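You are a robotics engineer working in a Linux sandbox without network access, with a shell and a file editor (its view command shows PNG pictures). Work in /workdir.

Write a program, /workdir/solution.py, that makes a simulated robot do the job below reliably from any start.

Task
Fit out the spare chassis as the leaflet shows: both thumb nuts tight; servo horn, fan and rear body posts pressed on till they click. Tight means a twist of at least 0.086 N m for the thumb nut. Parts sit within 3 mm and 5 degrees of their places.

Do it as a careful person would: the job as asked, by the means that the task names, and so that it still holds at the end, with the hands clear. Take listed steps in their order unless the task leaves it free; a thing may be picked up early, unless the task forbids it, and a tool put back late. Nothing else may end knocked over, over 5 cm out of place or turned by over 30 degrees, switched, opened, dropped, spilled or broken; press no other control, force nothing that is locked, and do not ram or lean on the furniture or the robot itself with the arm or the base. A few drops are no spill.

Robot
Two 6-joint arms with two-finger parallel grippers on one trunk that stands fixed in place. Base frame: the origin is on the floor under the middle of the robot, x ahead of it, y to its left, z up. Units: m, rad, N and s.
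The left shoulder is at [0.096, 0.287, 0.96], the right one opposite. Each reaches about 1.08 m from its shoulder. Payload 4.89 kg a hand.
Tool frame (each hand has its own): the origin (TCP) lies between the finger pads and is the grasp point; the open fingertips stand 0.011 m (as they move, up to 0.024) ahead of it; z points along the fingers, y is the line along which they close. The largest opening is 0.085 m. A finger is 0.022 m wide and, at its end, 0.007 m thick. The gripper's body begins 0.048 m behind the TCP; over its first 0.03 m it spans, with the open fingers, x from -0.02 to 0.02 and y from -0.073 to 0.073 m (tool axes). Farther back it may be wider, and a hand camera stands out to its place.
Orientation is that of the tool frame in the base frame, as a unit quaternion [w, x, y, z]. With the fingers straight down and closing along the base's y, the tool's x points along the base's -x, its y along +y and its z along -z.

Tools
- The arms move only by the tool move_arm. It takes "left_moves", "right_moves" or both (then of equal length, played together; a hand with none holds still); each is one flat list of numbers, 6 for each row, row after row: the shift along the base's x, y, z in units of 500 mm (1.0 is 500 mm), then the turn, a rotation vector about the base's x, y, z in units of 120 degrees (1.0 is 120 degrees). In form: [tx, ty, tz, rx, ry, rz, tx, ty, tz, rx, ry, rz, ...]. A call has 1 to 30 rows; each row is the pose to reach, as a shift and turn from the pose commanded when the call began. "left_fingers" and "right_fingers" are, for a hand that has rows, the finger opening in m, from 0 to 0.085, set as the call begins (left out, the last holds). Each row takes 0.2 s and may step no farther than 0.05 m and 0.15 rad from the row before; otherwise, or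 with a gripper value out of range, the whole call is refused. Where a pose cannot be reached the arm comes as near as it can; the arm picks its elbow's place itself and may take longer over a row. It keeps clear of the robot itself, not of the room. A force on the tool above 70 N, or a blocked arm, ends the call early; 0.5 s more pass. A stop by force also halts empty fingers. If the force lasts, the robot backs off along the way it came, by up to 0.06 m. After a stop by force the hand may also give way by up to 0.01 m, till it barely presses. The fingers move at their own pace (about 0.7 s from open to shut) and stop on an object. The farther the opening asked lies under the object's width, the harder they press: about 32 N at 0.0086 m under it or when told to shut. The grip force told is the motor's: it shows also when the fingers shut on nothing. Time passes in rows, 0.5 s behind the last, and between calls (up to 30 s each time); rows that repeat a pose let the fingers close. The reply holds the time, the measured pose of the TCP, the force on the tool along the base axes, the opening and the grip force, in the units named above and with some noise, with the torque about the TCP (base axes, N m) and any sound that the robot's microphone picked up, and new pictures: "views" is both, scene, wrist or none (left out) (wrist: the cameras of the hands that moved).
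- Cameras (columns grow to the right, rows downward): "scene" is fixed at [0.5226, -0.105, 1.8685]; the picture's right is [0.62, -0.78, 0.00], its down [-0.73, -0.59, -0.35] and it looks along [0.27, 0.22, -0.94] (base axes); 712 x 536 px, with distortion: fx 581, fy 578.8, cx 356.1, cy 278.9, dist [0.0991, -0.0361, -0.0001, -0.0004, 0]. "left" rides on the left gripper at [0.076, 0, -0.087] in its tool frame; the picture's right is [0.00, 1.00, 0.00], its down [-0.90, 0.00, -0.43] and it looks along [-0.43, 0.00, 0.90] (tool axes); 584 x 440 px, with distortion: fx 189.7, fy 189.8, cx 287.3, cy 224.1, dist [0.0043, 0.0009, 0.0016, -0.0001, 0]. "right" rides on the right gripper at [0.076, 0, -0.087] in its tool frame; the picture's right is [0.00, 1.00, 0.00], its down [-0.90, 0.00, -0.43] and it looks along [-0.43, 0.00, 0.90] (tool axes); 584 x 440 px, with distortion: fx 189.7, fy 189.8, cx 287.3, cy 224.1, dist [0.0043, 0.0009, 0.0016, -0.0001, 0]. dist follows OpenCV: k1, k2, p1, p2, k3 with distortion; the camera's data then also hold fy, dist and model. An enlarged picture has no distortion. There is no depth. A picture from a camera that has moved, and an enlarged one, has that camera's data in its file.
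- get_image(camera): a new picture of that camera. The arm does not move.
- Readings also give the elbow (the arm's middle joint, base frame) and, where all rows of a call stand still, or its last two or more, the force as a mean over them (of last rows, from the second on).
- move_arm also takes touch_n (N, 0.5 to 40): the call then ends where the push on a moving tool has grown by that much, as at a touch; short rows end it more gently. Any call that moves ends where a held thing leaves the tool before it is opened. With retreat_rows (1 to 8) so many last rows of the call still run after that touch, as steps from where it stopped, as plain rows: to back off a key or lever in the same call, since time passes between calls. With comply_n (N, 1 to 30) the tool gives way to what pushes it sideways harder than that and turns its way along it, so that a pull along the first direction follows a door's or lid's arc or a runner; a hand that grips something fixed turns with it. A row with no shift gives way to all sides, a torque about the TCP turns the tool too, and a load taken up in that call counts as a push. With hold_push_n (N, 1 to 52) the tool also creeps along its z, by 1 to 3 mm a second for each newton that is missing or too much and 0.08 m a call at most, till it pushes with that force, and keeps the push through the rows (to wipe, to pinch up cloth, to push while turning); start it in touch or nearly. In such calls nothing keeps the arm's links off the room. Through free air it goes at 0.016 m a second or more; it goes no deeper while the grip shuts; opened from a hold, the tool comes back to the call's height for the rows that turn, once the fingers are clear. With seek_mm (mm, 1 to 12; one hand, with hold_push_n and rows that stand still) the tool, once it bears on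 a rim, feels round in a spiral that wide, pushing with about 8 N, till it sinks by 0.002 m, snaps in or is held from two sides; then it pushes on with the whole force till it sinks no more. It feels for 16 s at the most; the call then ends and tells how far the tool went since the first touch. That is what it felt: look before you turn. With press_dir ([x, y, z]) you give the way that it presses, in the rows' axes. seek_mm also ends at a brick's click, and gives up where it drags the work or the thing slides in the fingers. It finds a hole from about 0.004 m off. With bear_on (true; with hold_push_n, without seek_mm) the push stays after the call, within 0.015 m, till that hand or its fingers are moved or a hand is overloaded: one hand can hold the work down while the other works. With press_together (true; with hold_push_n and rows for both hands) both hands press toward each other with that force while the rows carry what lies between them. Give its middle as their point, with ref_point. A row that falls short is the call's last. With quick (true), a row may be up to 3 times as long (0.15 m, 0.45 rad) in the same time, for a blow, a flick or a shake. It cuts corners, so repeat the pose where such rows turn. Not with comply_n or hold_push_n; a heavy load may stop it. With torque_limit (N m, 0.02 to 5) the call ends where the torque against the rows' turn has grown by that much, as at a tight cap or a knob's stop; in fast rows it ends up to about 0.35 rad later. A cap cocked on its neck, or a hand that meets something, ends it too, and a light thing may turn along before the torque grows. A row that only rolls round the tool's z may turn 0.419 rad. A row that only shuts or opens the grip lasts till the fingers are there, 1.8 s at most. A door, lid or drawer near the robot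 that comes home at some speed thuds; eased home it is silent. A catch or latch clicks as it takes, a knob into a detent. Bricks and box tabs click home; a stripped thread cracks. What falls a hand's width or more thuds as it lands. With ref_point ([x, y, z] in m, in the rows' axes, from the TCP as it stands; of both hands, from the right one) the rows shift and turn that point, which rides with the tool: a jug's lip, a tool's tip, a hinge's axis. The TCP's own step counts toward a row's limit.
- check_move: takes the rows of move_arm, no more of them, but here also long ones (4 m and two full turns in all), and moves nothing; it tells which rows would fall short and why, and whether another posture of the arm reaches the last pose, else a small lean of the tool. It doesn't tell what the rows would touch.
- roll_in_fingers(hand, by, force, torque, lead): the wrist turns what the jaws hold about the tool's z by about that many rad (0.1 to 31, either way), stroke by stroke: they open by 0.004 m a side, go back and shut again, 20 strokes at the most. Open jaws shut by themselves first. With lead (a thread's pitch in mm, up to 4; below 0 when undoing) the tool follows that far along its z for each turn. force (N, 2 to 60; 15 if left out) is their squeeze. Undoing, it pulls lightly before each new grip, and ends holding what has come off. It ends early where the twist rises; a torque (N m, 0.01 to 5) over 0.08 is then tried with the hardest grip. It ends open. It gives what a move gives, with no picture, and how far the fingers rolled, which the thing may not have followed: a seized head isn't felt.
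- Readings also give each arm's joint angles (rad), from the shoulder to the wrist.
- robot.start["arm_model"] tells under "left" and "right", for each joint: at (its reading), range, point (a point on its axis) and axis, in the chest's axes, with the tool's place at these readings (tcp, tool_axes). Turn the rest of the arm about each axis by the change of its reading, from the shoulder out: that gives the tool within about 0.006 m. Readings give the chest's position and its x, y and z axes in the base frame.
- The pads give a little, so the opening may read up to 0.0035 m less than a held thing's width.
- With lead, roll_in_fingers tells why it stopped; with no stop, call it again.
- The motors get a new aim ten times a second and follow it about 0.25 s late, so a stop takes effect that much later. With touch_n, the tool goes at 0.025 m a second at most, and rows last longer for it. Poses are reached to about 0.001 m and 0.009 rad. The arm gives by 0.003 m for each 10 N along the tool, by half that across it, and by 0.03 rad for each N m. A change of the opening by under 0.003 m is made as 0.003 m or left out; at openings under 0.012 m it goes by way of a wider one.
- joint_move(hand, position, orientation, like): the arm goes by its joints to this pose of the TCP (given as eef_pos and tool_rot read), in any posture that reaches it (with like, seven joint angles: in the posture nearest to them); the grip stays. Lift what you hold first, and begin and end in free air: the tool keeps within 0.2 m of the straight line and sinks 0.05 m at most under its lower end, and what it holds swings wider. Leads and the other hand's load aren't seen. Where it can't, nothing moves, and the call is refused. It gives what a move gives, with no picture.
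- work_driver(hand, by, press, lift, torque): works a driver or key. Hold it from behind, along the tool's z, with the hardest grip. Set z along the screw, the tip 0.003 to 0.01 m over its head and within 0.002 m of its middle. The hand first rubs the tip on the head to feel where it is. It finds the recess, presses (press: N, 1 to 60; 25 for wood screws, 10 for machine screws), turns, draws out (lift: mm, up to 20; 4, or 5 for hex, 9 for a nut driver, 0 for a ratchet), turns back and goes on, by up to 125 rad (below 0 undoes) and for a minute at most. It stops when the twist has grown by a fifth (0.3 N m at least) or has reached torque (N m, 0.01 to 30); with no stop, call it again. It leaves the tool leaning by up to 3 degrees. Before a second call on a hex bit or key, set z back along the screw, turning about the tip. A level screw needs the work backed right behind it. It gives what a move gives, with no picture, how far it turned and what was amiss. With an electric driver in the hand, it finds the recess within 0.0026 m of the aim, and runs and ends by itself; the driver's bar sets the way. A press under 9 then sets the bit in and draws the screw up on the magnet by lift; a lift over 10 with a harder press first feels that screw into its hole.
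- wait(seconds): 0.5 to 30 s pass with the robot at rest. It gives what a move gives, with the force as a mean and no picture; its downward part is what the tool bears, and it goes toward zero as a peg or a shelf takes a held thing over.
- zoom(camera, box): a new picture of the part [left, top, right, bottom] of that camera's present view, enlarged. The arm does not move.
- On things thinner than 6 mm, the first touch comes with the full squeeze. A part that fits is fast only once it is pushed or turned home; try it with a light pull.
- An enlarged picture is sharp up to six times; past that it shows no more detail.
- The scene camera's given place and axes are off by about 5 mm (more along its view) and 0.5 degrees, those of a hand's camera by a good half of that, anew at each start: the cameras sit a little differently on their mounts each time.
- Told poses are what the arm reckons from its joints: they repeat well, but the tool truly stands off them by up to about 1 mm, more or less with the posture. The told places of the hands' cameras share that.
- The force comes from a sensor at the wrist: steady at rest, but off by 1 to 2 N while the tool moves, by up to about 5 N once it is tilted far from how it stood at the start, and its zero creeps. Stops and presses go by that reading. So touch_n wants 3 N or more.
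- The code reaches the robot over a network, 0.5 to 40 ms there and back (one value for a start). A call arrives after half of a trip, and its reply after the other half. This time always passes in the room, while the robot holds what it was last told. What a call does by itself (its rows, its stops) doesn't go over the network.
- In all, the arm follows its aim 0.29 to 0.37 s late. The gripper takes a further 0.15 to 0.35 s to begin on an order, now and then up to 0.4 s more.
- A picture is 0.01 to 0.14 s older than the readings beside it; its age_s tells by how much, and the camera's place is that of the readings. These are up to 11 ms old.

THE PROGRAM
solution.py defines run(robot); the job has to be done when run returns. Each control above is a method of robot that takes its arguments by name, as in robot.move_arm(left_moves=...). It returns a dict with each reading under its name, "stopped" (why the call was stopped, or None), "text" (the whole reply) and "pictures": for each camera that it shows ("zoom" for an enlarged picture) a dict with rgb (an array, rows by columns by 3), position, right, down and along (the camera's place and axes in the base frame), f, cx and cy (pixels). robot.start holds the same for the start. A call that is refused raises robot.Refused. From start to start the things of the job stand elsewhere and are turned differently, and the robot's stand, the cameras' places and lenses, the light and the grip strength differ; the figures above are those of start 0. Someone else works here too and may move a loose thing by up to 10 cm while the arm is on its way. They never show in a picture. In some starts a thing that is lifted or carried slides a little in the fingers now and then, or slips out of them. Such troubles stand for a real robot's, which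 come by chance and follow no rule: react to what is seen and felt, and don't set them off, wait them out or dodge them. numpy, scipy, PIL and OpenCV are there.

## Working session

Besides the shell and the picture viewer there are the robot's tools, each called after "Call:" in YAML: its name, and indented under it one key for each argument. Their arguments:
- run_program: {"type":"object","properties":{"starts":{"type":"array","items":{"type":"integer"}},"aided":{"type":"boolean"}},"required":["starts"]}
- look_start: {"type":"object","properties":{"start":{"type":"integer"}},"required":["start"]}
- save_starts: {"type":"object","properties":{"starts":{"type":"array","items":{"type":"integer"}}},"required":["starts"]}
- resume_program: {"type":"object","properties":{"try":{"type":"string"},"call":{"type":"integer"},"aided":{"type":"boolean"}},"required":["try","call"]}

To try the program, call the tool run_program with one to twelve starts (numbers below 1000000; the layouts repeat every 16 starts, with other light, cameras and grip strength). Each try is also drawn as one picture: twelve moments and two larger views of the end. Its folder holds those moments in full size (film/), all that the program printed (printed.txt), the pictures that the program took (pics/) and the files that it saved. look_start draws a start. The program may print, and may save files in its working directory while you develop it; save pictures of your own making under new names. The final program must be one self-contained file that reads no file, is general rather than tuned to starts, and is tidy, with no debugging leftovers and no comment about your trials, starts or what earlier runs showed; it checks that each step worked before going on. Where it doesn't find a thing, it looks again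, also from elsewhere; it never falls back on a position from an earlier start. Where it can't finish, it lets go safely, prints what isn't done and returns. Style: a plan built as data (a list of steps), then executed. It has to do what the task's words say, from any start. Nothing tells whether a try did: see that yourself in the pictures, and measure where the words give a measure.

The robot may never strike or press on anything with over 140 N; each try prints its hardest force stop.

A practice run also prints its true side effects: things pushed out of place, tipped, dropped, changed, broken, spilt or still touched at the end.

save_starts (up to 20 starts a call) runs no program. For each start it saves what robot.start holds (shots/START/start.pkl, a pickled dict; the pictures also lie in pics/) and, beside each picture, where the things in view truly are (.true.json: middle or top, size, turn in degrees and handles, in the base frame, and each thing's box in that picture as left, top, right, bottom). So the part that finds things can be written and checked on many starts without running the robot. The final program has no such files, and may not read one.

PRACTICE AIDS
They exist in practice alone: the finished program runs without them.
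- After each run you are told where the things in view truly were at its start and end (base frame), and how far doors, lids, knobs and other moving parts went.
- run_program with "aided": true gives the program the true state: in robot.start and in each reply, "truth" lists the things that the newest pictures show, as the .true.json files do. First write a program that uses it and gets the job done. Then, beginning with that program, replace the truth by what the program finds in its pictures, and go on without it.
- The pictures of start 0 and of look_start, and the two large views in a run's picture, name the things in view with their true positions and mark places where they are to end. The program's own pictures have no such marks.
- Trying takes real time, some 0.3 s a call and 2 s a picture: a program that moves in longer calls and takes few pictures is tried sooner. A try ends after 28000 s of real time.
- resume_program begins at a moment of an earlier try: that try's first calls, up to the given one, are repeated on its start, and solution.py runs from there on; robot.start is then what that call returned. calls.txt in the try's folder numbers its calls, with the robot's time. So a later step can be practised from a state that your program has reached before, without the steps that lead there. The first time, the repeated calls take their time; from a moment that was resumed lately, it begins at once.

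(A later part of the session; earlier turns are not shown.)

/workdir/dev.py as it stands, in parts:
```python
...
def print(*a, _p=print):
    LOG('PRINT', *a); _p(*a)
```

Call:
run_program:
  starts: [0,1,3,8,9,15]
  aided: true

```text
start 0: the program ran to its end; ended at 1127 s after 707 calls; force stops 0; side effects: none; picture: runs/026_start0/film.png
truly, at the start (base frame, m): spare chassis middle [0.712, 0.206, 0.776], turned -76.0 degrees; saddle pack middle [0.904, -0.254, 0.751], turned 92.0 degrees; saddle pack middle [0.834, -0.181, 0.751], turned 89.0 degrees; battery strap middle [0.767, -0.035, 0.762], turned -1.0 degrees; steering servo middle [0.819, 0.563, 0.76], turned -142.0 degrees; radio receiver middle [0.899, 0.199, 0.748], turned -107.0 degrees; speed control middle [0.984, 0.419, 0.75], turned 82.0 degrees; foam bumper middle [1.033, 0.528, 0.751], turned -138.0 degrees; bumper plate middle [0.711, 0.556, 0.746], turned -98.0 degrees; thumb nut middle [0.754, -0.07, 0.76], turned -90.0 degrees; body post middle [0.842, -0.07, 0.779], turned -90.0 degrees; thumb nut middle [0.798, -0.07, 0.76], turned -90.0 degrees; body post middle [0.886, -0.07, 0.779], turned -90.0 degrees; servo horn middle [0.745, 0.46, 0.761], turned -90.0 degrees; cooling fan middle [0.896, -0.137, 0.746], turned 62.0 degrees
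truly, at the end (base frame, m): spare chassis middle [0.71, 0.204, 0.776], turned -75.0 degrees; saddle pack middle [0.66, 0.211, 0.754], turned 105.0 degrees; saddle pack middle [0.678, 0.142, 0.754], turned 104.0 degrees; battery strap middle [0.668, 0.177, 0.771], turned -75.0 degrees; steering servo middle [0.741, 0.264, 0.763], turned -75.0 degrees; radio receiver middle [0.753, 0.214, 0.751], turned 105.0 degrees; speed control middle [0.766, 0.168, 0.753], turned 105.0 degrees; foam bumper middle [0.668, 0.361, 0.754], turned -75.0 degrees; bumper plate middle [0.67, 0.357, 0.771], turned -165.0 degrees; thumb nut middle [0.689, 0.098, 0.774], turned -160.0 degrees; body post middle [0.728, 0.029, 0.805], turned -79.0 degrees; thumb nut middle [0.648, 0.255, 0.774], turned -174.0 degrees; body post middle [0.78, 0.043, 0.805], turned -78.0 degrees; servo horn middle [0.73, 0.271, 0.785], turned -77.0 degrees; cooling fan middle [0.766, 0.168, 0.767], turned 104.0 degrees
all in place
failed [] real 1755 cpu 211 robot 1127 calls 706

start 1: the program ran to its end; ended at 1188 s after 715 calls; force stops 0; side effects: none; picture: runs/026_start1/film.png
truly, at the start (base frame, m): spare chassis middle [0.736, 0.267, 0.776], turned 104.0 degrees; saddle pack middle [0.949, 0.092, 0.751], turned 32.0 degrees; saddle pack middle [0.797, -0.157, 0.751], turned -15.0 degrees; battery strap middle [0.662, -0.054, 0.749], turned 44.0 degrees; steering servo middle [0.676, 0.579, 0.76], turned -140.0 degrees; radio receiver middle [0.958, 0.484, 0.748], turned -137.0 degrees; speed control middle [0.914, 0.327, 0.75], turned 127.0 degrees; foam bumper middle [0.856, 0.633, 0.751], turned -79.0 degrees; bumper plate middle [0.971, 0.541, 0.746],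 turned -172.0 degrees; thumb nut middle [0.756, -0.001, 0.751], turned -88.0 degrees; body post middle [0.842, -0.02, 0.779], turned -90.0 degrees; thumb nut middle [0.806, -0.001, 0.751], turned -72.0 degrees; body post middle [0.886, -0.02, 0.779], turned -90.0 degrees; servo horn middle [0.745, 0.51, 0.761], turned -90.0 degrees; cooling fan middle [0.969, 0.219, 0.746], turned -171.0 degrees
truly, at the end (base frame, m): spare chassis middle [0.734, 0.264, 0.776], turned 103.0 degrees; saddle pack middle [0.784, 0.256, 0.754], turned -77.0 degrees; saddle pack middle [0.768, 0.326, 0.754], turned -77.0 degrees; battery strap middle [0.777, 0.29, 0.771], turned -77.0 degrees; steering servo middle [0.702, 0.206, 0.763], turned 103.0 degrees; radio receiver middle [0.691, 0.255, 0.751], turned 103.0 degrees; speed control middle [0.68, 0.303, 0.753], turned 103.0 degrees; foam bumper middle [0.771, 0.106, 0.754], turned 102.0 degrees; bumper plate middle [0.77, 0.11, 0.771], turned -166.0 degrees; thumb nut middle [0.758, 0.369, 0.774], turned -157.0 degrees; body post middle [0.669, 0.428, 0.805], turned -57.0 degrees; thumb nut middle [0.794, 0.211, 0.774], turned 124.0 degrees; body post middle [0.722, 0.44, 0.805], turned -59.0 degrees; servo horn middle [0.713, 0.198, 0.785], turned 103.0 degrees; cooling fan middle [0.68, 0.303, 0.767], turned 103.0 degrees
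At the front battery pack: the battery pack is no longer where it was.
At the front battery pack: the fingers met something on the way to the battery pack.
At the bumper plate: the left arm did not arrive (stopped in row 3 (left hand): the held thing left the tool; the commanded pose is now the measured one).
 **horn 1,-1,-2 y0 T0
failed [] real 1794 cpu 235 robot 1188 calls 714

start 3: the program ran to its end; ended at 1244 s after 738 calls; force stops 0; side effects: none; picture: runs/026_start3/film.png
truly, at the start (base frame, m): spare chassis middle [0.824, 0.277, 0.776], turned -91.0 degrees; saddle pack middle [0.658, -0.106, 0.751], turned 100.0 degrees; saddle pack middle [0.643, 0.031, 0.751], turned 168.0 degrees; battery strap middle [0.909, 0.055, 0.746], turned -179.0 degrees; steering servo middle [0.634, 0.523, 0.76], turned -124.0 degrees; radio receiver middle [0.966, 0.361, 0.748], turned 7.0 degrees; speed control middle [0.659, 0.158, 0.75], turned -149.0 degrees; foam bumper middle [1.014, 0.527, 0.751], turned -174.0 degrees; bumper plate middle [0.794, 0.682, 0.746], turned 132.0 degrees; thumb nut middle [0.754, -0.02, 0.76], turned -90.0 degrees; body post middle [0.842, -0.02, 0.779], turned -90.0 degrees; thumb nut middle [0.839, 0.011, 0.751], turned -87.0 degrees; body post middle [0.886, -0.02, 0.779], turned -90.0 degrees; servo horn middle [0.745, 0.51, 0.761], turned -90.0 degrees; cooling fan middle [0.984, -0.035, 0.746], turned 136.0 degrees
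truly, at the end (base frame, m): spare chassis middle [0.822, 0.277, 0.776], turned -91.0 degrees; saddle pack middle [0.775, 0.226, 0.754], turned 89.0 degrees; saddle pack middle [0.775, 0.297, 0.754], turned -91.0 degrees; battery strap middle [0.774, 0.262, 0.771], turned 89.0 degrees; steering servo middle [0.867, 0.326, 0.763], turned -91.0 degrees; radio receiver middle [0.866, 0.276, 0.751], turned 89.0 degrees; speed control middle [0.866, 0.228, 0.753], turned 89.0 degrees; foam bumper middle [1.014, 0.527, 0.751], turned -174.0 degrees; bumper plate middle [0.823, 0.435, 0.749], turned 179.0 degrees; thumb nut middle [0.774, 0.181, 0.774], turned -122.0 degrees; body post middle [0.842, -0.02, 0.779], turned -90.0 degrees; thumb nut middle [0.776, 0.343, 0.774], turned 178.0 degrees; body post middle [0.886, -0.02, 0.779], turned -90.0 degrees; servo horn middle [0.859, 0.337, 0.785], turned -91.0 degrees; cooling fan middle [0.866, 0.228, 0.767], turned 179.0 degrees
At the foam bumper: there is no way to take the foam bumper.
At the foam bumper: there is no way to take the foam bumper.
At the foam bumper: there is no way to take the foam bumper.
At the foam bumper: there is no way to take the foam bumper.
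At the bumper plate: the bumper plate does not sit in its place.
At the bumper plate: the bumper plate does not sit in its place.
At the bumper plate: the bumper plate does not sit in its place.
At the bumper plate: the bumper plate does not sit in its place.
 **bumper -90,188,-3 y-83 T0; **plate 0,-2,-22 y0 T0; **post 122,-2,-27 y0 T0; **post 122,52,-27 y0 T0
failed ['foam bumper', 'bumper plate'] real 1913 cpu 288 robot 1244 calls 737

start 8: the program ran to its end; ended at 1253 s after 791 calls; force stops 0; side effects: none; picture: runs/026_start8/film.png
truly, at the start (base frame, m): spare chassis middle [0.725, 0.067, 0.776], turned -94.0 degrees; saddle pack middle [0.742, -0.365, 0.751], turned 8.0 degrees; saddle pack middle [0.879, -0.045, 0.751], turned 108.0 degrees; battery strap middle [0.717, -0.177, 0.756], turned -177.0 degrees; steering servo middle [0.858, 0.415, 0.76], turned 144.0 degrees; radio receiver middle [1.005, 0.249, 0.748], turned 75.0 degrees; speed control middle [0.913, 0.098, 0.75], turned 145.0 degrees; foam bumper middle [0.782, 0.455, 0.751], turned -174.0 degrees; bumper plate middle [0.945, 0.488, 0.746], turned -84.0 degrees; thumb nut middle [0.754, -0.22, 0.76], turned -90.0 degrees; body post middle [0.842, -0.22, 0.779], turned -90.0 degrees; thumb nut middle [0.809, -0.216, 0.755], turned -86.0 degrees; body post middle [0.886, -0.22, 0.779], turned -90.0 degrees; servo horn middle [0.745, 0.31, 0.761], turned -90.0 degrees; cooling fan middle [0.902, -0.306, 0.746], turned 84.0 degrees
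truly, at the end (base frame, m): spare chassis middle [0.724, 0.066, 0.776], turned -94.0 degrees; saddle pack middle [0.678, 0.089, 0.754], turned 86.0 degrees; saddle pack middle [0.674, 0.017, 0.754], turned -94.0 degrees; battery strap middle [0.676, 0.054, 0.771], turned -94.0 degrees; steering servo middle [0.772, 0.113, 0.763], turned -94.0 degrees; radio receiver middle [0.768, 0.062, 0.751], turned 86.0 degrees; speed control middle [0.766, 0.015, 0.753], turned 86.0 degrees; foam bumper middle [0.735, 0.228, 0.754], turned -94.0 degrees; bumper plate middle [0.734, 0.224, 0.771], turned 176.0 degrees; thumb nut middle [0.682, 0.134, 0.774], turned 100.0 degrees; body post middle [0.685, -0.105, 0.805], turned -80.0 degrees; thumb nut middle [0.671, -0.027, 0.774], turned -146.0 degrees; body post middle [0.739, -0.109, 0.805], turned -90.0 degrees; servo horn middle [0.764, 0.124, 0.785], turned -94.0 degrees; cooling fan middle [0.766, 0.015, 0.767], turned 177.0 degrees
At the servo horn: the fingers have no room as they now hold the servo horn.
At the battery strap: there is no way to take the battery strap.
At the battery strap: there is no way to take the battery strap.
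At the battery strap: the battery strap does not go into its place.
all in place
failed [] real 1858 cpu 234 robot 1253 calls 790

start 9: the program ran to its end; ended at 1421 s after 877 calls; force stops 0; side effects: none; picture: runs/026_start9/film.png
truly, at the start (base frame, m): spare chassis middle [0.811, 0.178, 0.776], turned -92.0 degrees; saddle pack middle [0.82, -0.293, 0.751], turned -58.0 degrees; saddle pack middle [1.046, -0.15, 0.751], turned -47.0 degrees; battery strap middle [0.791, -0.04, 0.748], turned 167.0 degrees; steering servo middle [0.675, 0.503, 0.76], turned 62.0 degrees; radio receiver middle [0.968, 0.159, 0.748], turned -95.0 degrees; speed control middle [0.954, 0.261, 0.75], turned 154.0 degrees; foam bumper middle [0.971, 0.496, 0.751], turned -95.0 degrees; bumper plate middle [0.951, 0.368, 0.746], turned -108.0 degrees; thumb nut middle [0.754, -0.12, 0.76], turned -90.0 degrees; body post middle [0.842, -0.12, 0.779], turned -90.0 degrees; thumb nut middle [0.798, -0.12, 0.76], turned -90.0 degrees; body post middle [0.886, -0.12, 0.779], turned -90.0 degrees; servo horn middle [0.745, 0.41, 0.761], turned -90.0 degrees; cooling fan middle [0.961, 0.027, 0.746], turned 134.0 degrees
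truly, at the end (base frame, m): spare chassis middle [0.81, 0.177, 0.776], turned -92.0 degrees; saddle pack middle [0.763, 0.127, 0.754], turned 88.0 degrees; saddle pack middle [0.765, 0.199, 0.754], turned 89.0 degrees; battery strap middle [0.791, -0.04, 0.748], turned 167.0 degrees; steering servo middle [0.857, 0.226, 0.763], turned -92.0 degrees; radio receiver middle [0.855, 0.175, 0.751], turned 88.0 degrees; speed control middle [0.854, 0.127, 0.753], turned 88.0 degrees; foam bumper middle [0.814, 0.34, 0.754], turned -91.0 degrees; bumper plate middle [0.815, 0.335, 0.771], turned 178.0 degrees; thumb nut middle [0.761, 0.082, 0.774], turned -99.0 degrees; body post middle [0.778, 0.004, 0.805], turned -73.0 degrees; thumb nut middle [0.766, 0.243, 0.774], turned 0.0 degrees; body post middle [0.832, 0.002, 0.805], turned -89.0 degrees; servo horn middle [0.849, 0.237, 0.785], turned -92.0 degrees; cooling fan middle [0.854, 0.127, 0.767], turned 89.0 degrees
At the servo horn: the fingers have no room as they now hold the servo horn.
At the servo horn: the fingers have no room as they now hold the servo horn.
At the servo horn: the fingers have no room as they now hold the servo horn.
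At the battery strap: there is no way to take the battery strap.
At the battery strap: there is no way to take the battery strap.
At the battery strap: there is no way to take the battery strap.
At the battery strap: there is no way to take the battery strap.
 **horn -1,1,-2 y0 T0; **strap 202,35,-24 y79 T108
failed ['battery strap'] real 2018 cpu 289 robot 1421 calls 876

start 15: the program ran to its end; ended at 2181 s after 1240 calls; force stops 0; side effects: none; picture: runs/026_start15/film.png
truly, at the start (base frame, m): spare chassis middle [0.791, 0.068, 0.776], turned -92.0 degrees; saddle pack middle [0.72, -0.43, 0.751], turned -25.0 degrees; saddle pack middle [0.954, -0.284, 0.751], turned 15.0 degrees; battery strap middle [0.82, -0.181, 0.762], turned 0.0 degrees; steering servo middle [0.806, 0.422, 0.76], turned -65.0 degrees; radio receiver middle [0.645, 0.248, 0.748], turned -178.0 degrees; speed control middle [1.0, 0.06, 0.75], turned -164.0 degrees; foam bumper middle [0.97, 0.283, 0.751], turned 0.0 degrees; bumper plate middle [0.961, 0.469, 0.746], turned 103.0 degrees; thumb nut middle [0.775, -0.225, 0.754], turned -102.0 degrees; body post middle [0.842, -0.22, 0.779], turned -90.0 degrees; thumb nut middle [0.81, -0.223, 0.755], turned -96.0 degrees; body post middle [0.886, -0.22, 0.779], turned -90.0 degrees; servo horn middle [0.745, 0.31, 0.761], turned -90.0 degrees; cooling fan middle [0.964, -0.042, 0.746], turned 164.0 degrees
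truly, at the end (base frame, m): spare chassis middle [0.789, 0.067, 0.776], turned -91.0 degrees; saddle pack middle [0.743, 0.088, 0.754], turned 89.0 degrees; saddle pack middle [0.742, 0.016, 0.754], turned 89.0 degrees; battery strap middle [0.742, 0.053, 0.773], turned 89.0 degrees; steering servo middle [0.836, 0.117, 0.763], turned -91.0 degrees; radio receiver middle [0.834, 0.065, 0.751], turned 89.0 degrees; speed control middle [0.833, 0.017, 0.753], turned 88.0 degrees; foam bumper middle [0.97, 0.283, 0.751], turned 0.0 degrees; bumper plate middle [0.961, 0.469, 0.746], turned 103.0 degrees; thumb nut middle [0.741, -0.029, 0.777], turned 95.0 degrees; body post middle [0.842, -0.22, 0.779], turned -90.0 degrees; thumb nut middle [0.744, 0.133, 0.774], turned 90.0 degrees; body post middle [0.886, -0.22, 0.779], turned -90.0 degrees; servo horn middle [0.827, 0.127, 0.785], turned -91.0 degrees; cooling fan middle [0.833, 0.017, 0.767], turned 88.0 degrees
At the steering servo: the left arm did not arrive (stopped in row 5 (left hand): the held thing left the tool; the commanded pose is now the measured one).
At the steering servo: the left arm did not arrive (stopped in row 1 (left hand): the held thing left the tool; the commanded pose is now the measured one).
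At the servo horn: the fingers have no room as they now hold the servo horn.
At the servo horn: the fingers have no room as they now hold the servo horn.
At the servo horn: the fingers have no room as they now hold the servo horn.
At the fan: the right arm did not arrive (stopped in row 13 (right hand): the held thing left the tool; the commanded pose is now the measured one).
At the front battery pack: the right arm did not arrive (stopped in row 4 (right hand): the held thing left the tool; the commanded pose is now the measured one).
At the battery strap: the battery strap does not sit in its place.
At the front thumb nut: there is no way to take the thumb nut.
At the front thumb nut: there is no way to take the thumb nut.
At the rear thumb nut: there is no way to take the thumb nut.
At the rear thumb nut: the nut does not take the thread.
At the rear thumb nut: the nut does not take the thread.
At the rear thumb nut: the nut does not take the thread.
At the foam bumper: there is no way to take the foam bumper.
At the foam bumper: there is no way to take the foam bumper.
At the foam bumper: there is no way to take the foam bumper.
At the foam bumper: there is no way to take the foam bumper.
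 **horn -1,1,-2 y0 T0; **nut -0,0,3 y0 T179; **bumper -56,177,-3 y91 T0; **plate -247,165,-25 y-76 T0; **post 112,31,-27 y0 T0; **post 112,85,-27 y0 T0
failed ['rear thumb nut', 'foam bumper'] real 2828 cpu 379 robot 2181 calls 1239
```

```bash
cd /workdir; grep -h VERDICT runs/026_*/log.txt | cut -c1-330; for s in 0 1 3 8 9 15; do echo "== $s"; grep "  held\|confirmed" runs/026_start$s/log.txt | grep held | awk '{printf "%s ", $0; print ""}' | python3 -c "
import sys,re
import numpy as np
o=[]
for l in sys.stdin:
    m=re.match(r'\s*held (.*) share (\S+)/(\S+) d\[(.*)\] r\[(.*)\]',l);d=np.array(m[4].split(),float);r=np.array(m[5].split(),float)
    if abs(d).max()>.45 or abs(r).max()>1 or float(m[2])<.55: o.append('%s %s/%s d%s r%s'%(m[1].split()[-1],m[2],m[3],','.join('%.1f'%x for x in d),','.join('%.0f'%x for x in r)))
print('; '.join(o))"; done
```

```text
VERDICT servo 0,0,-0 y0 T0; horn 1,0,-2 y-2 T0; control 1,-0,-0 y0 T0; receiver 0,-1,-0 y0 T0; fan 1,-0,0 y-1 T0; pack 0,0,-1 y0 T0; pack -1,-0,-1 y-1 T0; strap -1,-1,-1 y0 T0; nut -0,-0,0 y0 T0; nut -0,-1,0 y0 T0; bumper 1,0,0 y0 T0; plate -0,1,0 y0 T0; post -1,-1,-1 y-0 T0; post -1,-1,-1 y-0 T0
VERDICT servo 1,-1,-0 y0 T0; **horn 1,-1,-2 y0 T0; control 2,-1,-0 y0 T0; receiver -0,-1,-0 y0 T0; fan 2,-1,0 y0 T0; pack 1,-0,-1 y0 T0; pack 1,-1,-1 y0 T0; strap -0,-1,-1 y0 T0; nut -0,-0,0 y0 T0; nut -0,-1,0 y0 T0; bumper 1,-1,0 y-1 T0; plate -0,-0,0 y1 T0; post 0,-1,-1 y0 T0; post -0,-1,-1 y0 T0
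VERDICT servo -1,1,-0 y0 T0; **horn -1,1,-2 y0 T0; control 1,-0,-0 y-1 T0; receiver 0,0,-0 y0 T0; fan 1,-0,0 y-1 T0; pack 0,0,-1 y0 T0; pack -0,0,-1 y0 T0; strap -1,-0,1 y0 T1; nut -0,0,0 y-0 T0; **nut -0,0,3 y0 T179; **bumper -56,177,-3 y91 T0; **plate -247,165,-25 y-76 T0; **post 112,31,-27 y0 T0; **post 112,85,-27 y0 T0
VERDICT servo 0,-1,-0 y0 T0; horn -1,-0,-2 y0 T0; control 0,-0,-0 y0 T0; receiver -1,-1,-0 y0 T0; fan 0,-0,0 y0 T0; pack 1,-1,-1 y0 T0; pack -0,0,-1 y0 T0; strap -0,-1,-1 y0 T0; nut -0,-1,0 y-0 T0; nut -0,0,0 y-0 T0; **bumper -90,188,-3 y-83 T0; **plate 0,-2,-22 y0 T0; **post 122,-2,-27 y0 T0; **post 122,52,-27 y0 T0
VERDICT servo -0,-0,-0 y0 T0; horn -1,-0,-2 y0 T0; control -0,0,-0 y0 T0; receiver -0,-1,-0 y0 T0; fan -0,0,0 y1 T0; pack 0,-1,-1 y0 T0; pack 0,0,-1 y0 T0; strap -1,-1,-1 y0 T0; nut 0,-0,0 y-0 T0; nut -1,0,0 y0 T0; bumper 1,-0,0 y0 T0; plate -0,-1,0 y0 T0; post -1,0,-1 y0 T0; post -1,0,-1 y-0 T0
VERDICT servo -1,0,-0 y0 T0; **horn -1,1,-2 y0 T0; control 0,1,-0 y0 T0; receiver -1,0,-0 y0 T0; fan 0,1,0 y1 T0; pack -0,1,-1 y1 T0; pack -1,1,-1 y0 T0; **strap 202,35,-24 y79 T108; nut 1,0,0 y-0 T0; nut -0,1,0 y0 T0; bumper 0,-2,0 y1 T0; plate 0,-1,0 y0 T0; post -0,1,-1 y0 T0; post -0,1,-1 y0 T0
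== 0
control 0.41/0.97 d0.0,0.0,3.8 r0,-1,0; plate 0.73/0.83 d0.5,-0.0,-0.6 r0,0,-0
== 1

== 3
nut 0.70/0.81 d1.6,0.0,-1.6 r-0,2,0; nut 0.70/0.86 d0.2,-0.0,0.1 r-0,4,-0; plate 0.53/0.54 d0.1,0.0,0.1 r0,0,-0; plate 0.51/0.52 d-0.0,-0.0,0.1 r-0,0,-0; plate 0.49/0.49 d0.1,0.0,0.1 r-0,0,0; plate 0.48/0.50 d-0.0,0.0,0.1 r-0,0,0
== 8
horn 0.39/0.98 d0.4,0.1,-4.3 r-0,1,1
== 9
horn 0.55/0.93 d0.3,0.1,-5.4 r-0,1,1; horn 0.53/0.94 d0.4,0.1,-5.6 r-0,1,1; horn 0.42/0.67 d0.5,0.0,-5.7 r-0,2,0; receiver 0.93/0.95 d1.0,0.1,0.2 r-0,0,0
== 15
horn 0.40/0.99 d0.0,0.0,-5.8 r0,1,-1; horn 0.28/0.67 d-0.0,0.0,-5.0 r-0,0,-0; horn 0.39/0.89 d-0.6,-0.1,-5.0 r-0,0,-1; receiver 0.54/0.96 d0.1,0.0,2.8 r0,-0,-0
```

View /workdir/runs/026_start0/film.png

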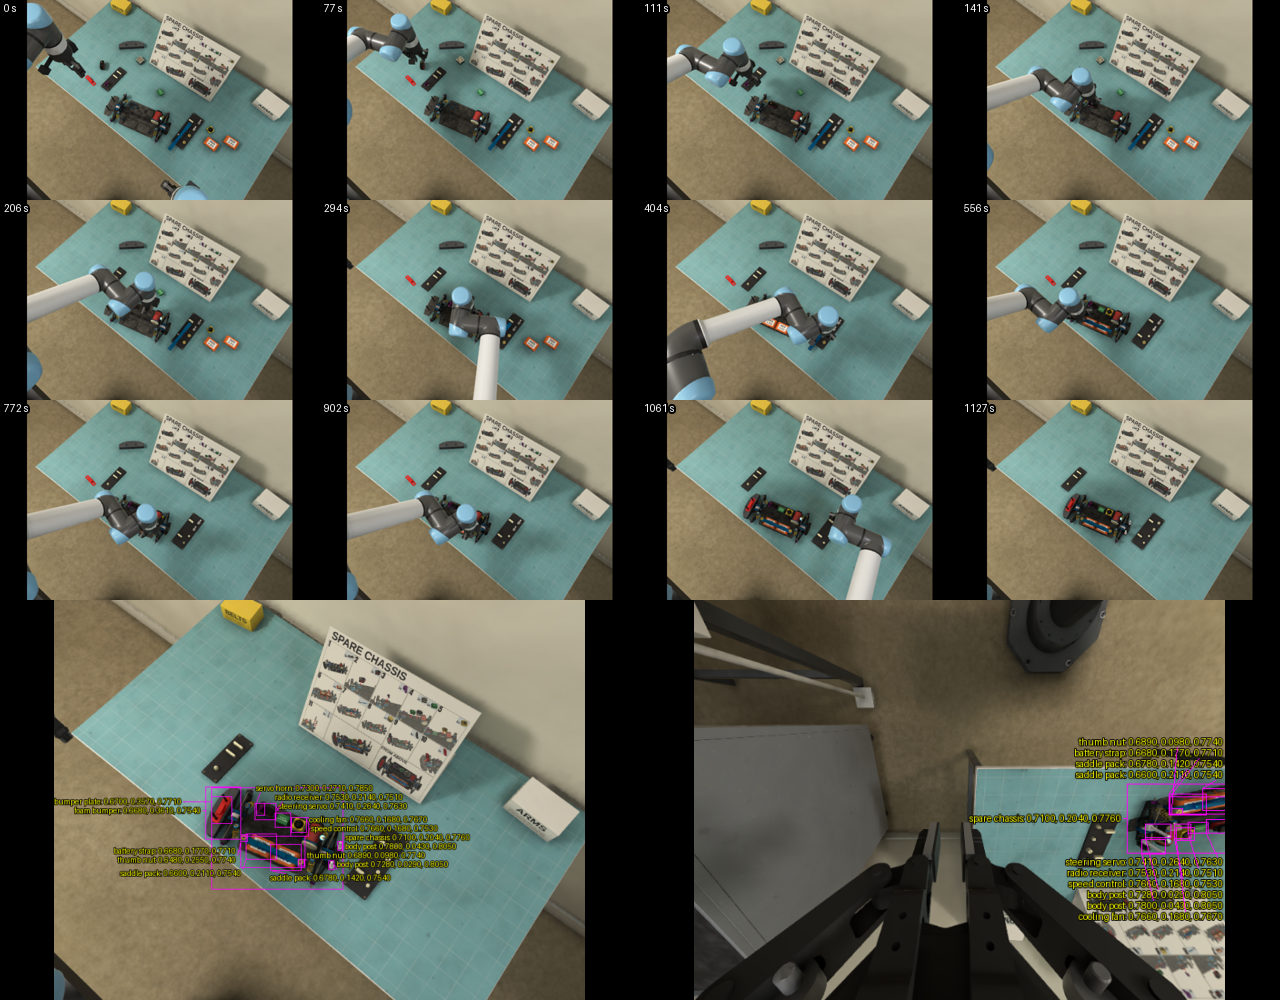

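```bash
cd /workdir && ls && wc -l src/*.py && cat src/10_geo.py src/20_models.py
```

```text
P17.pkl
an.py
ba.py
build.sh
bv.py
cal.py
chfit.pkl
chfit2.pkl
cl.sh
col.pkl
core.py
d1.py
d2.py
d3.py
d4.py
d5.py
dev.py
devlib.py
dims.py
dv.py
ed.py
ex.py
ex2.py
f1.py
f2.py
fd.py
g1.py
g2.py
h1.py
h2.py
hv.py
lg.sh
mont.py
o.py
old
pics
runs
s1.py
s2.py
s3.py
s4.py
s5.py
s6.py
s7.py
shock.pkl
shots
solution.py
src
start0
sv.py
t1.py
t10.py
t11.py
t2.py
t3.py
t4.py
t5.py
t6.py
t7.py
t8.py
t9.py
v
vis0.py
  184 src/10_geo.py
  212 src/20_models.py
  208 src/30_view.py
  212 src/35_find.py
  175 src/40_arm.py
  249 src/50_plan.py
  208 src/60_bench.py
  454 src/70_job.py
 1902 total
"""Fits out the spare chassis as its leaflet shows.

Things are found by matching solid models to the pictures of the hand cameras. Each step of
PLAN picks one part, carries it to its place on the chassis, seats it and checks the result.
Models are written in millimetres; everything else is in metres, radians and newtons.
"""
from dataclasses import dataclass, field
from functools import cached_property, lru_cache

import cv2
import numpy as np
from scipy.spatial import ConvexHull
from scipy.spatial.transform import Rotation

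MM = 0.001
DEG = np.pi / 180
UP = np.array([0.0, 0.0, 1.0])
TABLE = 0.74


class Trouble(Exception):
    """Something did not go as intended; the step is looked at again."""


# ---------------------------------------------------------------------------- poses and solids

def make_pose(position=(0, 0, 0), rotation=np.eye(3)):
    pose = np.eye(4)
    pose[:3, :3], pose[:3, 3] = rotation, position
    return pose


def turn(vector):
    return Rotation.from_rotvec(vector).as_matrix()


def turn_vector(rotation):
    return Rotation.from_matrix(rotation[..., :3, :3]).as_rotvec()


def spin(angle):
    return turn(UP * angle)


def apply(pose, points):
    return points @ pose[:3, :3].T + pose[:3, 3]


def inverse(pose):
    return make_pose(-pose[:3, :3].T @ pose[:3, 3], pose[:3, :3].T)


def shifted(pose, shift):
    return make_pose(pose[:3, 3] + shift, pose[:3, :3])


def raised(pose, height):
    return shifted(pose, UP * height)


def unit(vectors):
    return vectors / np.maximum(np.linalg.norm(vectors, axis=-1, keepdims=True), 1e-12)


def swing(start, end):
    """The smallest rotation that takes one unit vector to another."""
    axis = np.cross(start, end)
    axis = unit(axis) if axis.any() else unit(np.cross(start, [0.6, 0.8, 0.01]))
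    return turn(axis * np.arccos(np.clip(np.dot(start, end), -1, 1)))


def tilt_of(pose):
    return np.arccos(np.clip(pose[2, 2], -1, 1))


def levelled(pose, height):
    return make_pose((*pose[:2, 3], height), swing(pose[:3, 2], UP) @ pose[:3, :3])


def difference(first, second):
    """Distance and angle between two poses."""
    return (np.linalg.norm(first[:3, 3] - second[:3, 3]),
            np.linalg.norm(turn_vector(first[:3, :3] @ second[:3, :3].T)))


def circle(diameter, x=0, y=0, corners=24):
    angles = np.arange(corners) * 2 * np.pi / corners
    return np.c_[x + diameter / 2 * np.cos(angles), y + diameter / 2 * np.sin(angles)]


def rect(length, width, radius=0.01, x=0, y=0):
    arcs = []
    for quarter, (sx, sy) in enumerate(((1, 1), (-1, 1), (-1, -1), (1, -1))):
        angles = (90 * quarter + np.array([0, 30, 60, 90])) * DEG
        arcs.append(np.c_[x + sx * (length / 2 - radius) + radius * np.cos(angles),
                          y + sy * (width / 2 - radius) + radius * np.sin(angles)])
    return np.concatenate(arcs)


def mirrored(half):
    return np.r_[half, np.multiply(half, [1, -1])]


def flat(outline, z):
    return np.c_[outline, np.full(len(outline), z)]


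def prism(outline, bottom, top, bevel=0.0):
    outline = np.asarray(outline, float)
    if not bevel:
        return np.r_[flat(outline, bottom), flat(outline, top)]
    middle, half = (outline.max(0) + outline.min(0)) / 2, np.ptp(outline, axis=0) / 2
    inset = middle + (outline - middle) * (1 - bevel / half)
    return np.r_[flat(inset, bottom), flat(outline, bottom + bevel),
                 flat(outline, top - bevel), flat(inset, top)]


def along_y(corners):
    """A prism whose outline is in x and z."""
    return corners[:, [0, 2, 1]]


def along_x(corners):
    """A prism whose outline is in y and z."""
    return corners[:, [2, 0, 1]]


def rod(start, end, diameter):
    span = np.subtract(end, start)
    upright = prism(circle(diameter, corners=12), 0, np.linalg.norm(span))
    return upright @ swing(UP, unit(span)).T + start


class Solid:
    """A convex piece of a model; one without thickness is a mark on an upward face.

    Only the outlines of exact pieces are matched to edges in pictures. A tint merely colours
    a part of another piece.
    """

    def __init__(self, colour, corners_mm, exact=True, tint=False):
        self.colour, self.exact = colour, exact and not tint
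        self.corners = np.asarray(corners_mm, float) * MM
        self.is_mark = np.ptp(self.corners[:, 2]) == 0
        self.has_body = not (self.is_mark or tint)

    @cached_property
    def planes(self):
        planes = ConvexHull(self.corners).equations
        return planes[np.unique(planes.round(6), axis=0, return_index=True)[1]]

    def contains(self, points, margin=0.0):
        return (points @ self.planes[:, :3].T + self.planes[:, 3] < margin).all(1)

    def hides(self, points, eye, margin):
        """Which points have this solid between them and the eye."""
        near = points @ self.planes[:, :3].T + self.planes[:, 3] - margin
        far = self.planes[:, :3] @ eye + self.planes[:, 3] - margin
        crossing = near / np.where(near == far, 1, near - far)
        enters = np.where((near > 0) & (far <= 0), crossing, 0).max(1)
        leaves = np.where((near <= 0) & (far > 0), crossing, 1).min(1)
        return (enters < leaves) & ~((near > 0) & (far > 0)).any(1)

    def depths(self, eye, rays, margin):
        """How far along each ray from the eye the solid begins; infinite where it is missed."""
        slopes = rays @ self.planes[:, :3].T
        crossing = (margin - self.planes[:, 3] - self.planes[:, :3] @ eye) / np.where(slopes == 0, 1e-9, slopes)
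        enters, leaves = np.where(slopes < 0, crossing, 0).max(1), np.where(slopes < 0, np.inf, crossing).min(1)
        return np.where(enters < leaves, enters, np.inf)

    def surface(self, spacing):
        """Points all over the surface, about this far apart."""
        points = []
        for a, b, c in self.corners[ConvexHull(self.corners).simplices]:
            count = int(max(map(np.linalg.norm, (b - a, c - a, c - b))) / spacing * 2) + 2
            u, v = np.mgrid[0:1:count * 1j, 0:1:count * 1j].reshape(2, -1, 1)
            points.append((a + u * (b - a) + v * (c - a))[(u + v)[:, 0] < 1.001])
        points = np.concatenate([self.corners] + points)
        return points[np.unique((points / spacing).round(), axis=0, return_index=True)[1]]


def rough(colour, corners_mm):
    return Solid(colour, corners_mm, exact=False)


# ---------------------------------------------------------------------------- models
# A part's origin is under its middle. The chassis has x to the rear and y to the motor's side.

BOTH = (1, -1)


def servo_model():
    body = rect(40, 20, 1.4)
    return [Solid("black", prism(body, 0, 33.8, 0.8)), Solid("red", prism(body, 12, 23), tint=True),
            Solid("black", prism(body, 23, 33.4), tint=True), Solid("black", prism(rect(53.8, 17.9, 2), 25, 27.3, 0.4)),
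            Solid("black", prism(circle(14.6, -10), 33, 36, 0.4)), Solid("gold", prism(circle(5.9, -10), 35, 41, 0.7))]


def horn_model():
    return [Solid("purple", prism(circle(15), 0, 11, 0.6)),
            Solid("purple", prism(np.r_[circle(11.4), circle(6.6, 0, -21.7)], 6, 10, 0.4)),
            rough("steel", prism(circle(5.6), 10.5, 12, 0.6)), rough("steel", prism(circle(4.6, 0, -21), 11, 15.8, 1.3))]


def control_model():
    sink = rect(37.2, 35.2, 2)
    ridges = [rect(2.4, 21.5, x=16.2 * s) for s in BOTH] + [rect(21.5, 2.4, y=16.2 * s) for s in BOTH]
    return ([Solid("black", prism(rect(38, 36, 2), 0, 11, 0.6)), rough("mirror", prism(sink, 11, 17.8)),
             Solid("steel", flat(sink, 17.8))] + [rough("steel", prism(ridge, 17, 21)) for ridge in ridges])


def receiver_model():
    return [Solid("green", prism(rect(34, 26, 1.8), 0, 17, 0.75))]


def fan_model():
    return [Solid("yellow", prism(rect(29.5, 29.5, 2.7), 0, 11.7, 0.4)), Solid("black", flat(circle(26.7), 11.7))]


def pack_model():
    cells = np.r_[circle(23.1, 23, 11.55), circle(23.1, -23, 11.55)]
    return [Solid("orange", along_y(prism(cells, -21.95, 21.95, 1.2))), Solid("white", flat(rect(44.4, 30.4), 23.1))]


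def ribbed_model(colour, outline, thickness, rib, hole, hole_x):
    return ([Solid(colour, prism(outline, 0, thickness, 0.4))]
            + [Solid("any", flat(circle(hole, hole_x * s), thickness)) for s in BOTH]
            + [Solid(colour, prism(rect(rib, 12, 2), 1.2, 12, 0.9)), Solid(colour, flat(rect(rib - 1, 11, 1.5), 12))])


def nut_model():
    return [Solid("gold", np.r_[prism(circle(14.6), 0, 11, 0.5), prism(circle(15.9), 1.3, 9.8)]),
            Solid("any", flat(circle(5.9), 11))]


def bumper_model():
    y = np.linspace(-74, 74, 15)
    outline = np.r_[np.c_[-21 + 20.4 * abs(y / 74) ** 2.41, y], rect(6, 148, 3, 18)]
    return [Solid("foam", prism(outline, 0, 22, 0.8))] + [Solid("black", flat(circle(7.5, 5, 28 * s), 22)) for s in BOTH]


def post_model():
    return [rough("any", prism(circle(6), -10, 0.1)), Solid("white", prism(circle(12.8), 0, 9.6, 0.3)),
            Solid("white", prism(circle(7.3), 1, 53.2, 1.4))]


def pocket_model(colour, x, y, length, width, end_wall, side_wall, height):
    walls = ([rect(1.6, end_wall, x=x + s * (length / 2 + 0.8), y=y) for s in BOTH]
             + [rect(side_wall, 1.6, x=x, y=y + s * (width / 2 + 0.8)) for s in BOTH])
    return [Solid(colour, prism(wall, 2, height, 0.3)) for wall in walls]


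def axle_model(end):
    x, solids = 129.2 * end, []
    for s in BOTH:
        tower = [(0, 28), (17 * s, 28), (35 * s, 59), (33 * s, 63), (28 * s, 63), (0, 48)]
        solids += [rough("any", prism([(x - 18, 15 * s), (x + 18, 15 * s), (x + 8, 72 * s), (x - 8, 72 * s)], 5, 10)),
                   rough("any", rod((x, 12 * s, 20), (x, 70 * s, 20), 3.5)),
                   Solid("steel", rod((x, 70 * s, 20), (x, 93.8 * s, 20), 4)),
                   Solid("purple", along_y(prism(circle(13.3, x, 20, 6), *sorted((79.2 * s, 83.9 * s))))),
                   Solid("black", prism(rect(13.9, 10, 2, x, 74 * s), 4.5, 35.6, 1)),
                   Solid("blue", prism(rect(35.2, 7, 1, x, 11.5 * s), 2, 31.8, 1)),
                   Solid("steel", rod((x, 14.8 * s, 33.1), (x, 72 * s, 37.1), 3.1)),
                   rough("any", rod((107.8 * end, 55.5 * s, 15.5), (107.8 * end, 29.7 * s, 56.7), 14)),
                   rough("black", along_x(prism(tower, 114.3 * end - 1.6, 114.3 * end + 1.6)))]
    return solids + [Solid("white", along_y(prism(circle(32.3, x, 20), -5, 5)))]


def chassis_model():
    nose = mirrored([(-198.1, 33.9), (-191, 56.9), (-187.5, 60), (-163.5, 60), (-160.3, 58.1), (-150.6, 28)])
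    deck = mirrored([(-105.4, 27), (-94.7, 71), (-91.1, 74), (96.9, 74), (100.7, 71), (109.5, 27)])
    solids = [rough("black", prism(rect(320, 44), 0, 3)), Solid("carbon", prism(nose, 0, 3, 0.3)),
              Solid("carbon", prism(deck, 0, 3, 0.3)), Solid("carbon", prism(rect(40, 43.2, 3, 146.1), 0, 3, 0.3))]
    solids += pocket_model("blue", -66.1, 45, 41.8, 22.1, 11.7, 31.7, 15)
    solids += pocket_model("black", -15, 45, 35.7, 27.6, 17.9, 26.2, 6.8)
    solids += pocket_model("black", 32.2, 44.9, 39.6, 37.5, 27.6, 31.3, 6.8)
    for s in BOTH:
        solids += pocket_model("black", 36.3 * s, -46.6, 70, 46.5, 37, 60.3, 6.8)
        solids += [Solid("blue", prism(circle(7.4, 81.1 * s, -46.5), 2, 26, 0.4)),
                   Solid("steel", prism(circle(4, 81.1 * s, -46.5), 20, 37.9, 0.7))]
    solids += [Solid("black", prism(rect(164.4, 13.9, 2, -26.1), 26.2, 28.6, 0.3)),
               Solid("black", along_y(prism(circle(30.9, 80.1, 22.1, 32), 63, 72, 0.5))),
               Solid("red", along_y(prism(circle(36.1, 80.1, 22.1, 32), 14.1, 64, 0.5))),
               Solid("blue", prism(rect(39.6, 4.8, 1, 80.1, 11.5), 2, 40.7, 1)),
               rough("cream", along_y(prism(circle(47, 82, 29, 32), 2, 8.7)))]
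    solids += axle_model(-1) + axle_model(1)
    for s in BOTH:
        solids += [Solid("black", prism(rect(17.8, 21.6, 2, 156.2, 23 * s), 26.1, 32.2, 0.5)),
                   Solid("black", prism(circle(12.9, 158.2, 27 * s), 28, 44, 0.4)),
                   Solid("black", prism(circle(6, -174.1, 28 * s), 2, 72, 1.6))]
    return solids


def stand_model(plate, rests, pegs):
    return ([Solid("black", prism(plate, 0, 6, 0.4))] + [Solid("cream", prism(rest, 5, 16, 0.4)) for rest in rests]
            + [Solid("cream", prism(circle(diameter, x, y), 5, top, 0.3)) for diameter, x, y, top in pegs])


def fingertip(width):
    """How far the fingertips stand ahead of the TCP at this opening."""
    gap = width / MM
    return (np.sqrt(57.15 ** 2 - (gap / 2 - 5) ** 2) - 32.7 + 0.59 * (gap / 85) ** 2) * MM


PAD = np.array([(-10.93, -37.5), (10.93, -37.5)] + [(s * (5.93 + 5 * np.cos(angle)), 5 * np.sin(angle) - 5)
                                                   for s in BOTH for angle in np.linspace(0, 90, 5) * DEG])


@lru_cache(maxsize=64)
def finger_model(width):
    tip, gap = fingertip(width) / MM, width / MM / 2
    solids = []
    for s in BOTH:
        def link(outline, breadth):
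            return rough("any", along_x(prism(np.multiply(outline, [s, 1]), -breadth / 2, breadth / 2)))

        at = np.array([gap, tip])
        solids += [Solid("any", along_y(prism(PAD + [0, tip], *sorted((s * gap, s * (gap + 6.5)))))),
                   link(at + [(3, -7), (10, -7), (13.5, -11), (14.5, -36), (3, -36)], 16),
                   link(at + [(1.5, -40), (15, -36), (31, -46), (31, -57), (1.5, -50)], 28),
                   link(np.r_[circle(12, gap + 7.5, tip - 44.5, 8), circle(12, 13.2, -77.5, 8)], 39),
                   link(np.r_[circle(12, gap + 25.5, tip - 51, 8), [(64 + gap / 4, tip - 66), (60, -92), (20, -92)]], 28)]
    return solids


HAND_BODY = [rough("any", prism(rect(75, 76, 20), -100, -66)), rough("any", prism(circle(84), -200, -100)),
             rough("any", np.r_[prism(rect(36, 32, x=82), -116, -82), prism(rect(10, 16, x=38), -140, -124)])]


def turns_about_z(count):
    return [spin(2 * np.pi * step / count) for step in range(count)]


@dataclass(eq=False)
class Kind:
    """What a thing looks like and how it may be held.

    key is its most telling colour. Each grip is the direction that the fingers close along
    and the block (middle, size, in mm) that they then bear on. squash is how far a soft part is squeezed.
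    """
    name: str
    model: list
    key: str
    symmetries: list
    grips: list = field(default_factory=list)
    squash: float = 0.0

    @cached_property
    def corners(self):
        corners = np.concatenate([solid.corners for solid in self.model])
        return corners[ConvexHull(corners).vertices]

    @cached_property
    def size(self):
        return np.ptp(self.corners, axis=0)

    @cached_property
    def middle(self):
        return self.corners.min(0) + self.size / 2

    @property
    def radius(self):
        return np.linalg.norm(self.size) / 2


X, Y = 0, 1
ONE_WAY, TWO_WAY, FOUR_WAY, ROUND = map(turns_about_z, (1, 2, 4, 24))


def block_grips(middle, size, axes=(X, Y)):
    return [(axis, middle, size) for axis in axes]


CHASSIS = Kind("chassis", chassis_model(), "carbon", ONE_WAY)
WIDE_STAND = Kind("wide stand", stand_model(
    rect(199, 74, 3), [rect(8, 28, 0.5, 50 * s, 19.5) for s in BOTH],
    [(diameter, x, -19.5, top) for x in (-66, -22) for diameter, top in ((10.2, 14.5), (3, 19))]
    + [(13.3, x, -19.5, 17) for x in (22, 66)]), "black", ONE_WAY)
NARROW_STAND = Kind("narrow stand", stand_model(
    rect(159, 54, 3), [rect(6, 34, 0.5, x) for x in (14, 46)], [(11.2, -46.5, 0, 16)]), "black", ONE_WAY)
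SERVO = Kind("steering servo", servo_model(), "black", ONE_WAY,
             block_grips((0, 0, 17), (38, 20, 33), [Y]) + block_grips((0, 0, 26), (53.8, 16, 3), [X]))
HORN = Kind("servo horn", horn_model(), "purple", ONE_WAY, block_grips((0, 0, 5.5), (15, 3, 10), [X]))
CONTROL = Kind("speed control", control_model(), "steel", TWO_WAY, block_grips((0, 0, 9), (38, 36, 18)))
RECEIVER = Kind("receiver", receiver_model(), "green", TWO_WAY, block_grips((0, 0, 8.5), (34, 26, 17)))
FAN = Kind("fan", fan_model(), "yellow", FOUR_WAY, block_grips((0, 0, 5.85), (29.5, 29.5, 11.7), [Y]))
PACK = Kind("battery pack", pack_model(), "orange", TWO_WAY,
            block_grips((0, 0, 11.6), (60, 45, 23.2), [Y]) + block_grips((0, 0, 11.6), (69, 42, 5), [X]))
STRAP = Kind("battery strap", ribbed_model("blue", rect(180, 18, 5.5), 2.4, 80, 5, 81), "blue", TWO_WAY,
             block_grips((0, 0, 7.2), (78, 12, 9.6), [Y]))
NUT = Kind("thumb nut", nut_model(), "gold", ROUND, block_grips((0, 0, 5.5), (3, 16, 10), [Y]))
BUMPER = Kind("foam bumper", bumper_model(), "foam", ONE_WAY, block_grips((0, 0, 11), (42, 30, 22), [X]), 9 * MM)
PLATE = Kind("bumper plate", ribbed_model("red", rect(78, 22, 5.3), 2.5, 31.6, 7.5, 28), "red", TWO_WAY,
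             block_grips((0, 0, 7.25), (31.6, 12, 9.5)))
POST = Kind("body post", post_model(), "white", ROUND, block_grips((0, 0, 31), (3, 7.3, 42), [Y]))
```

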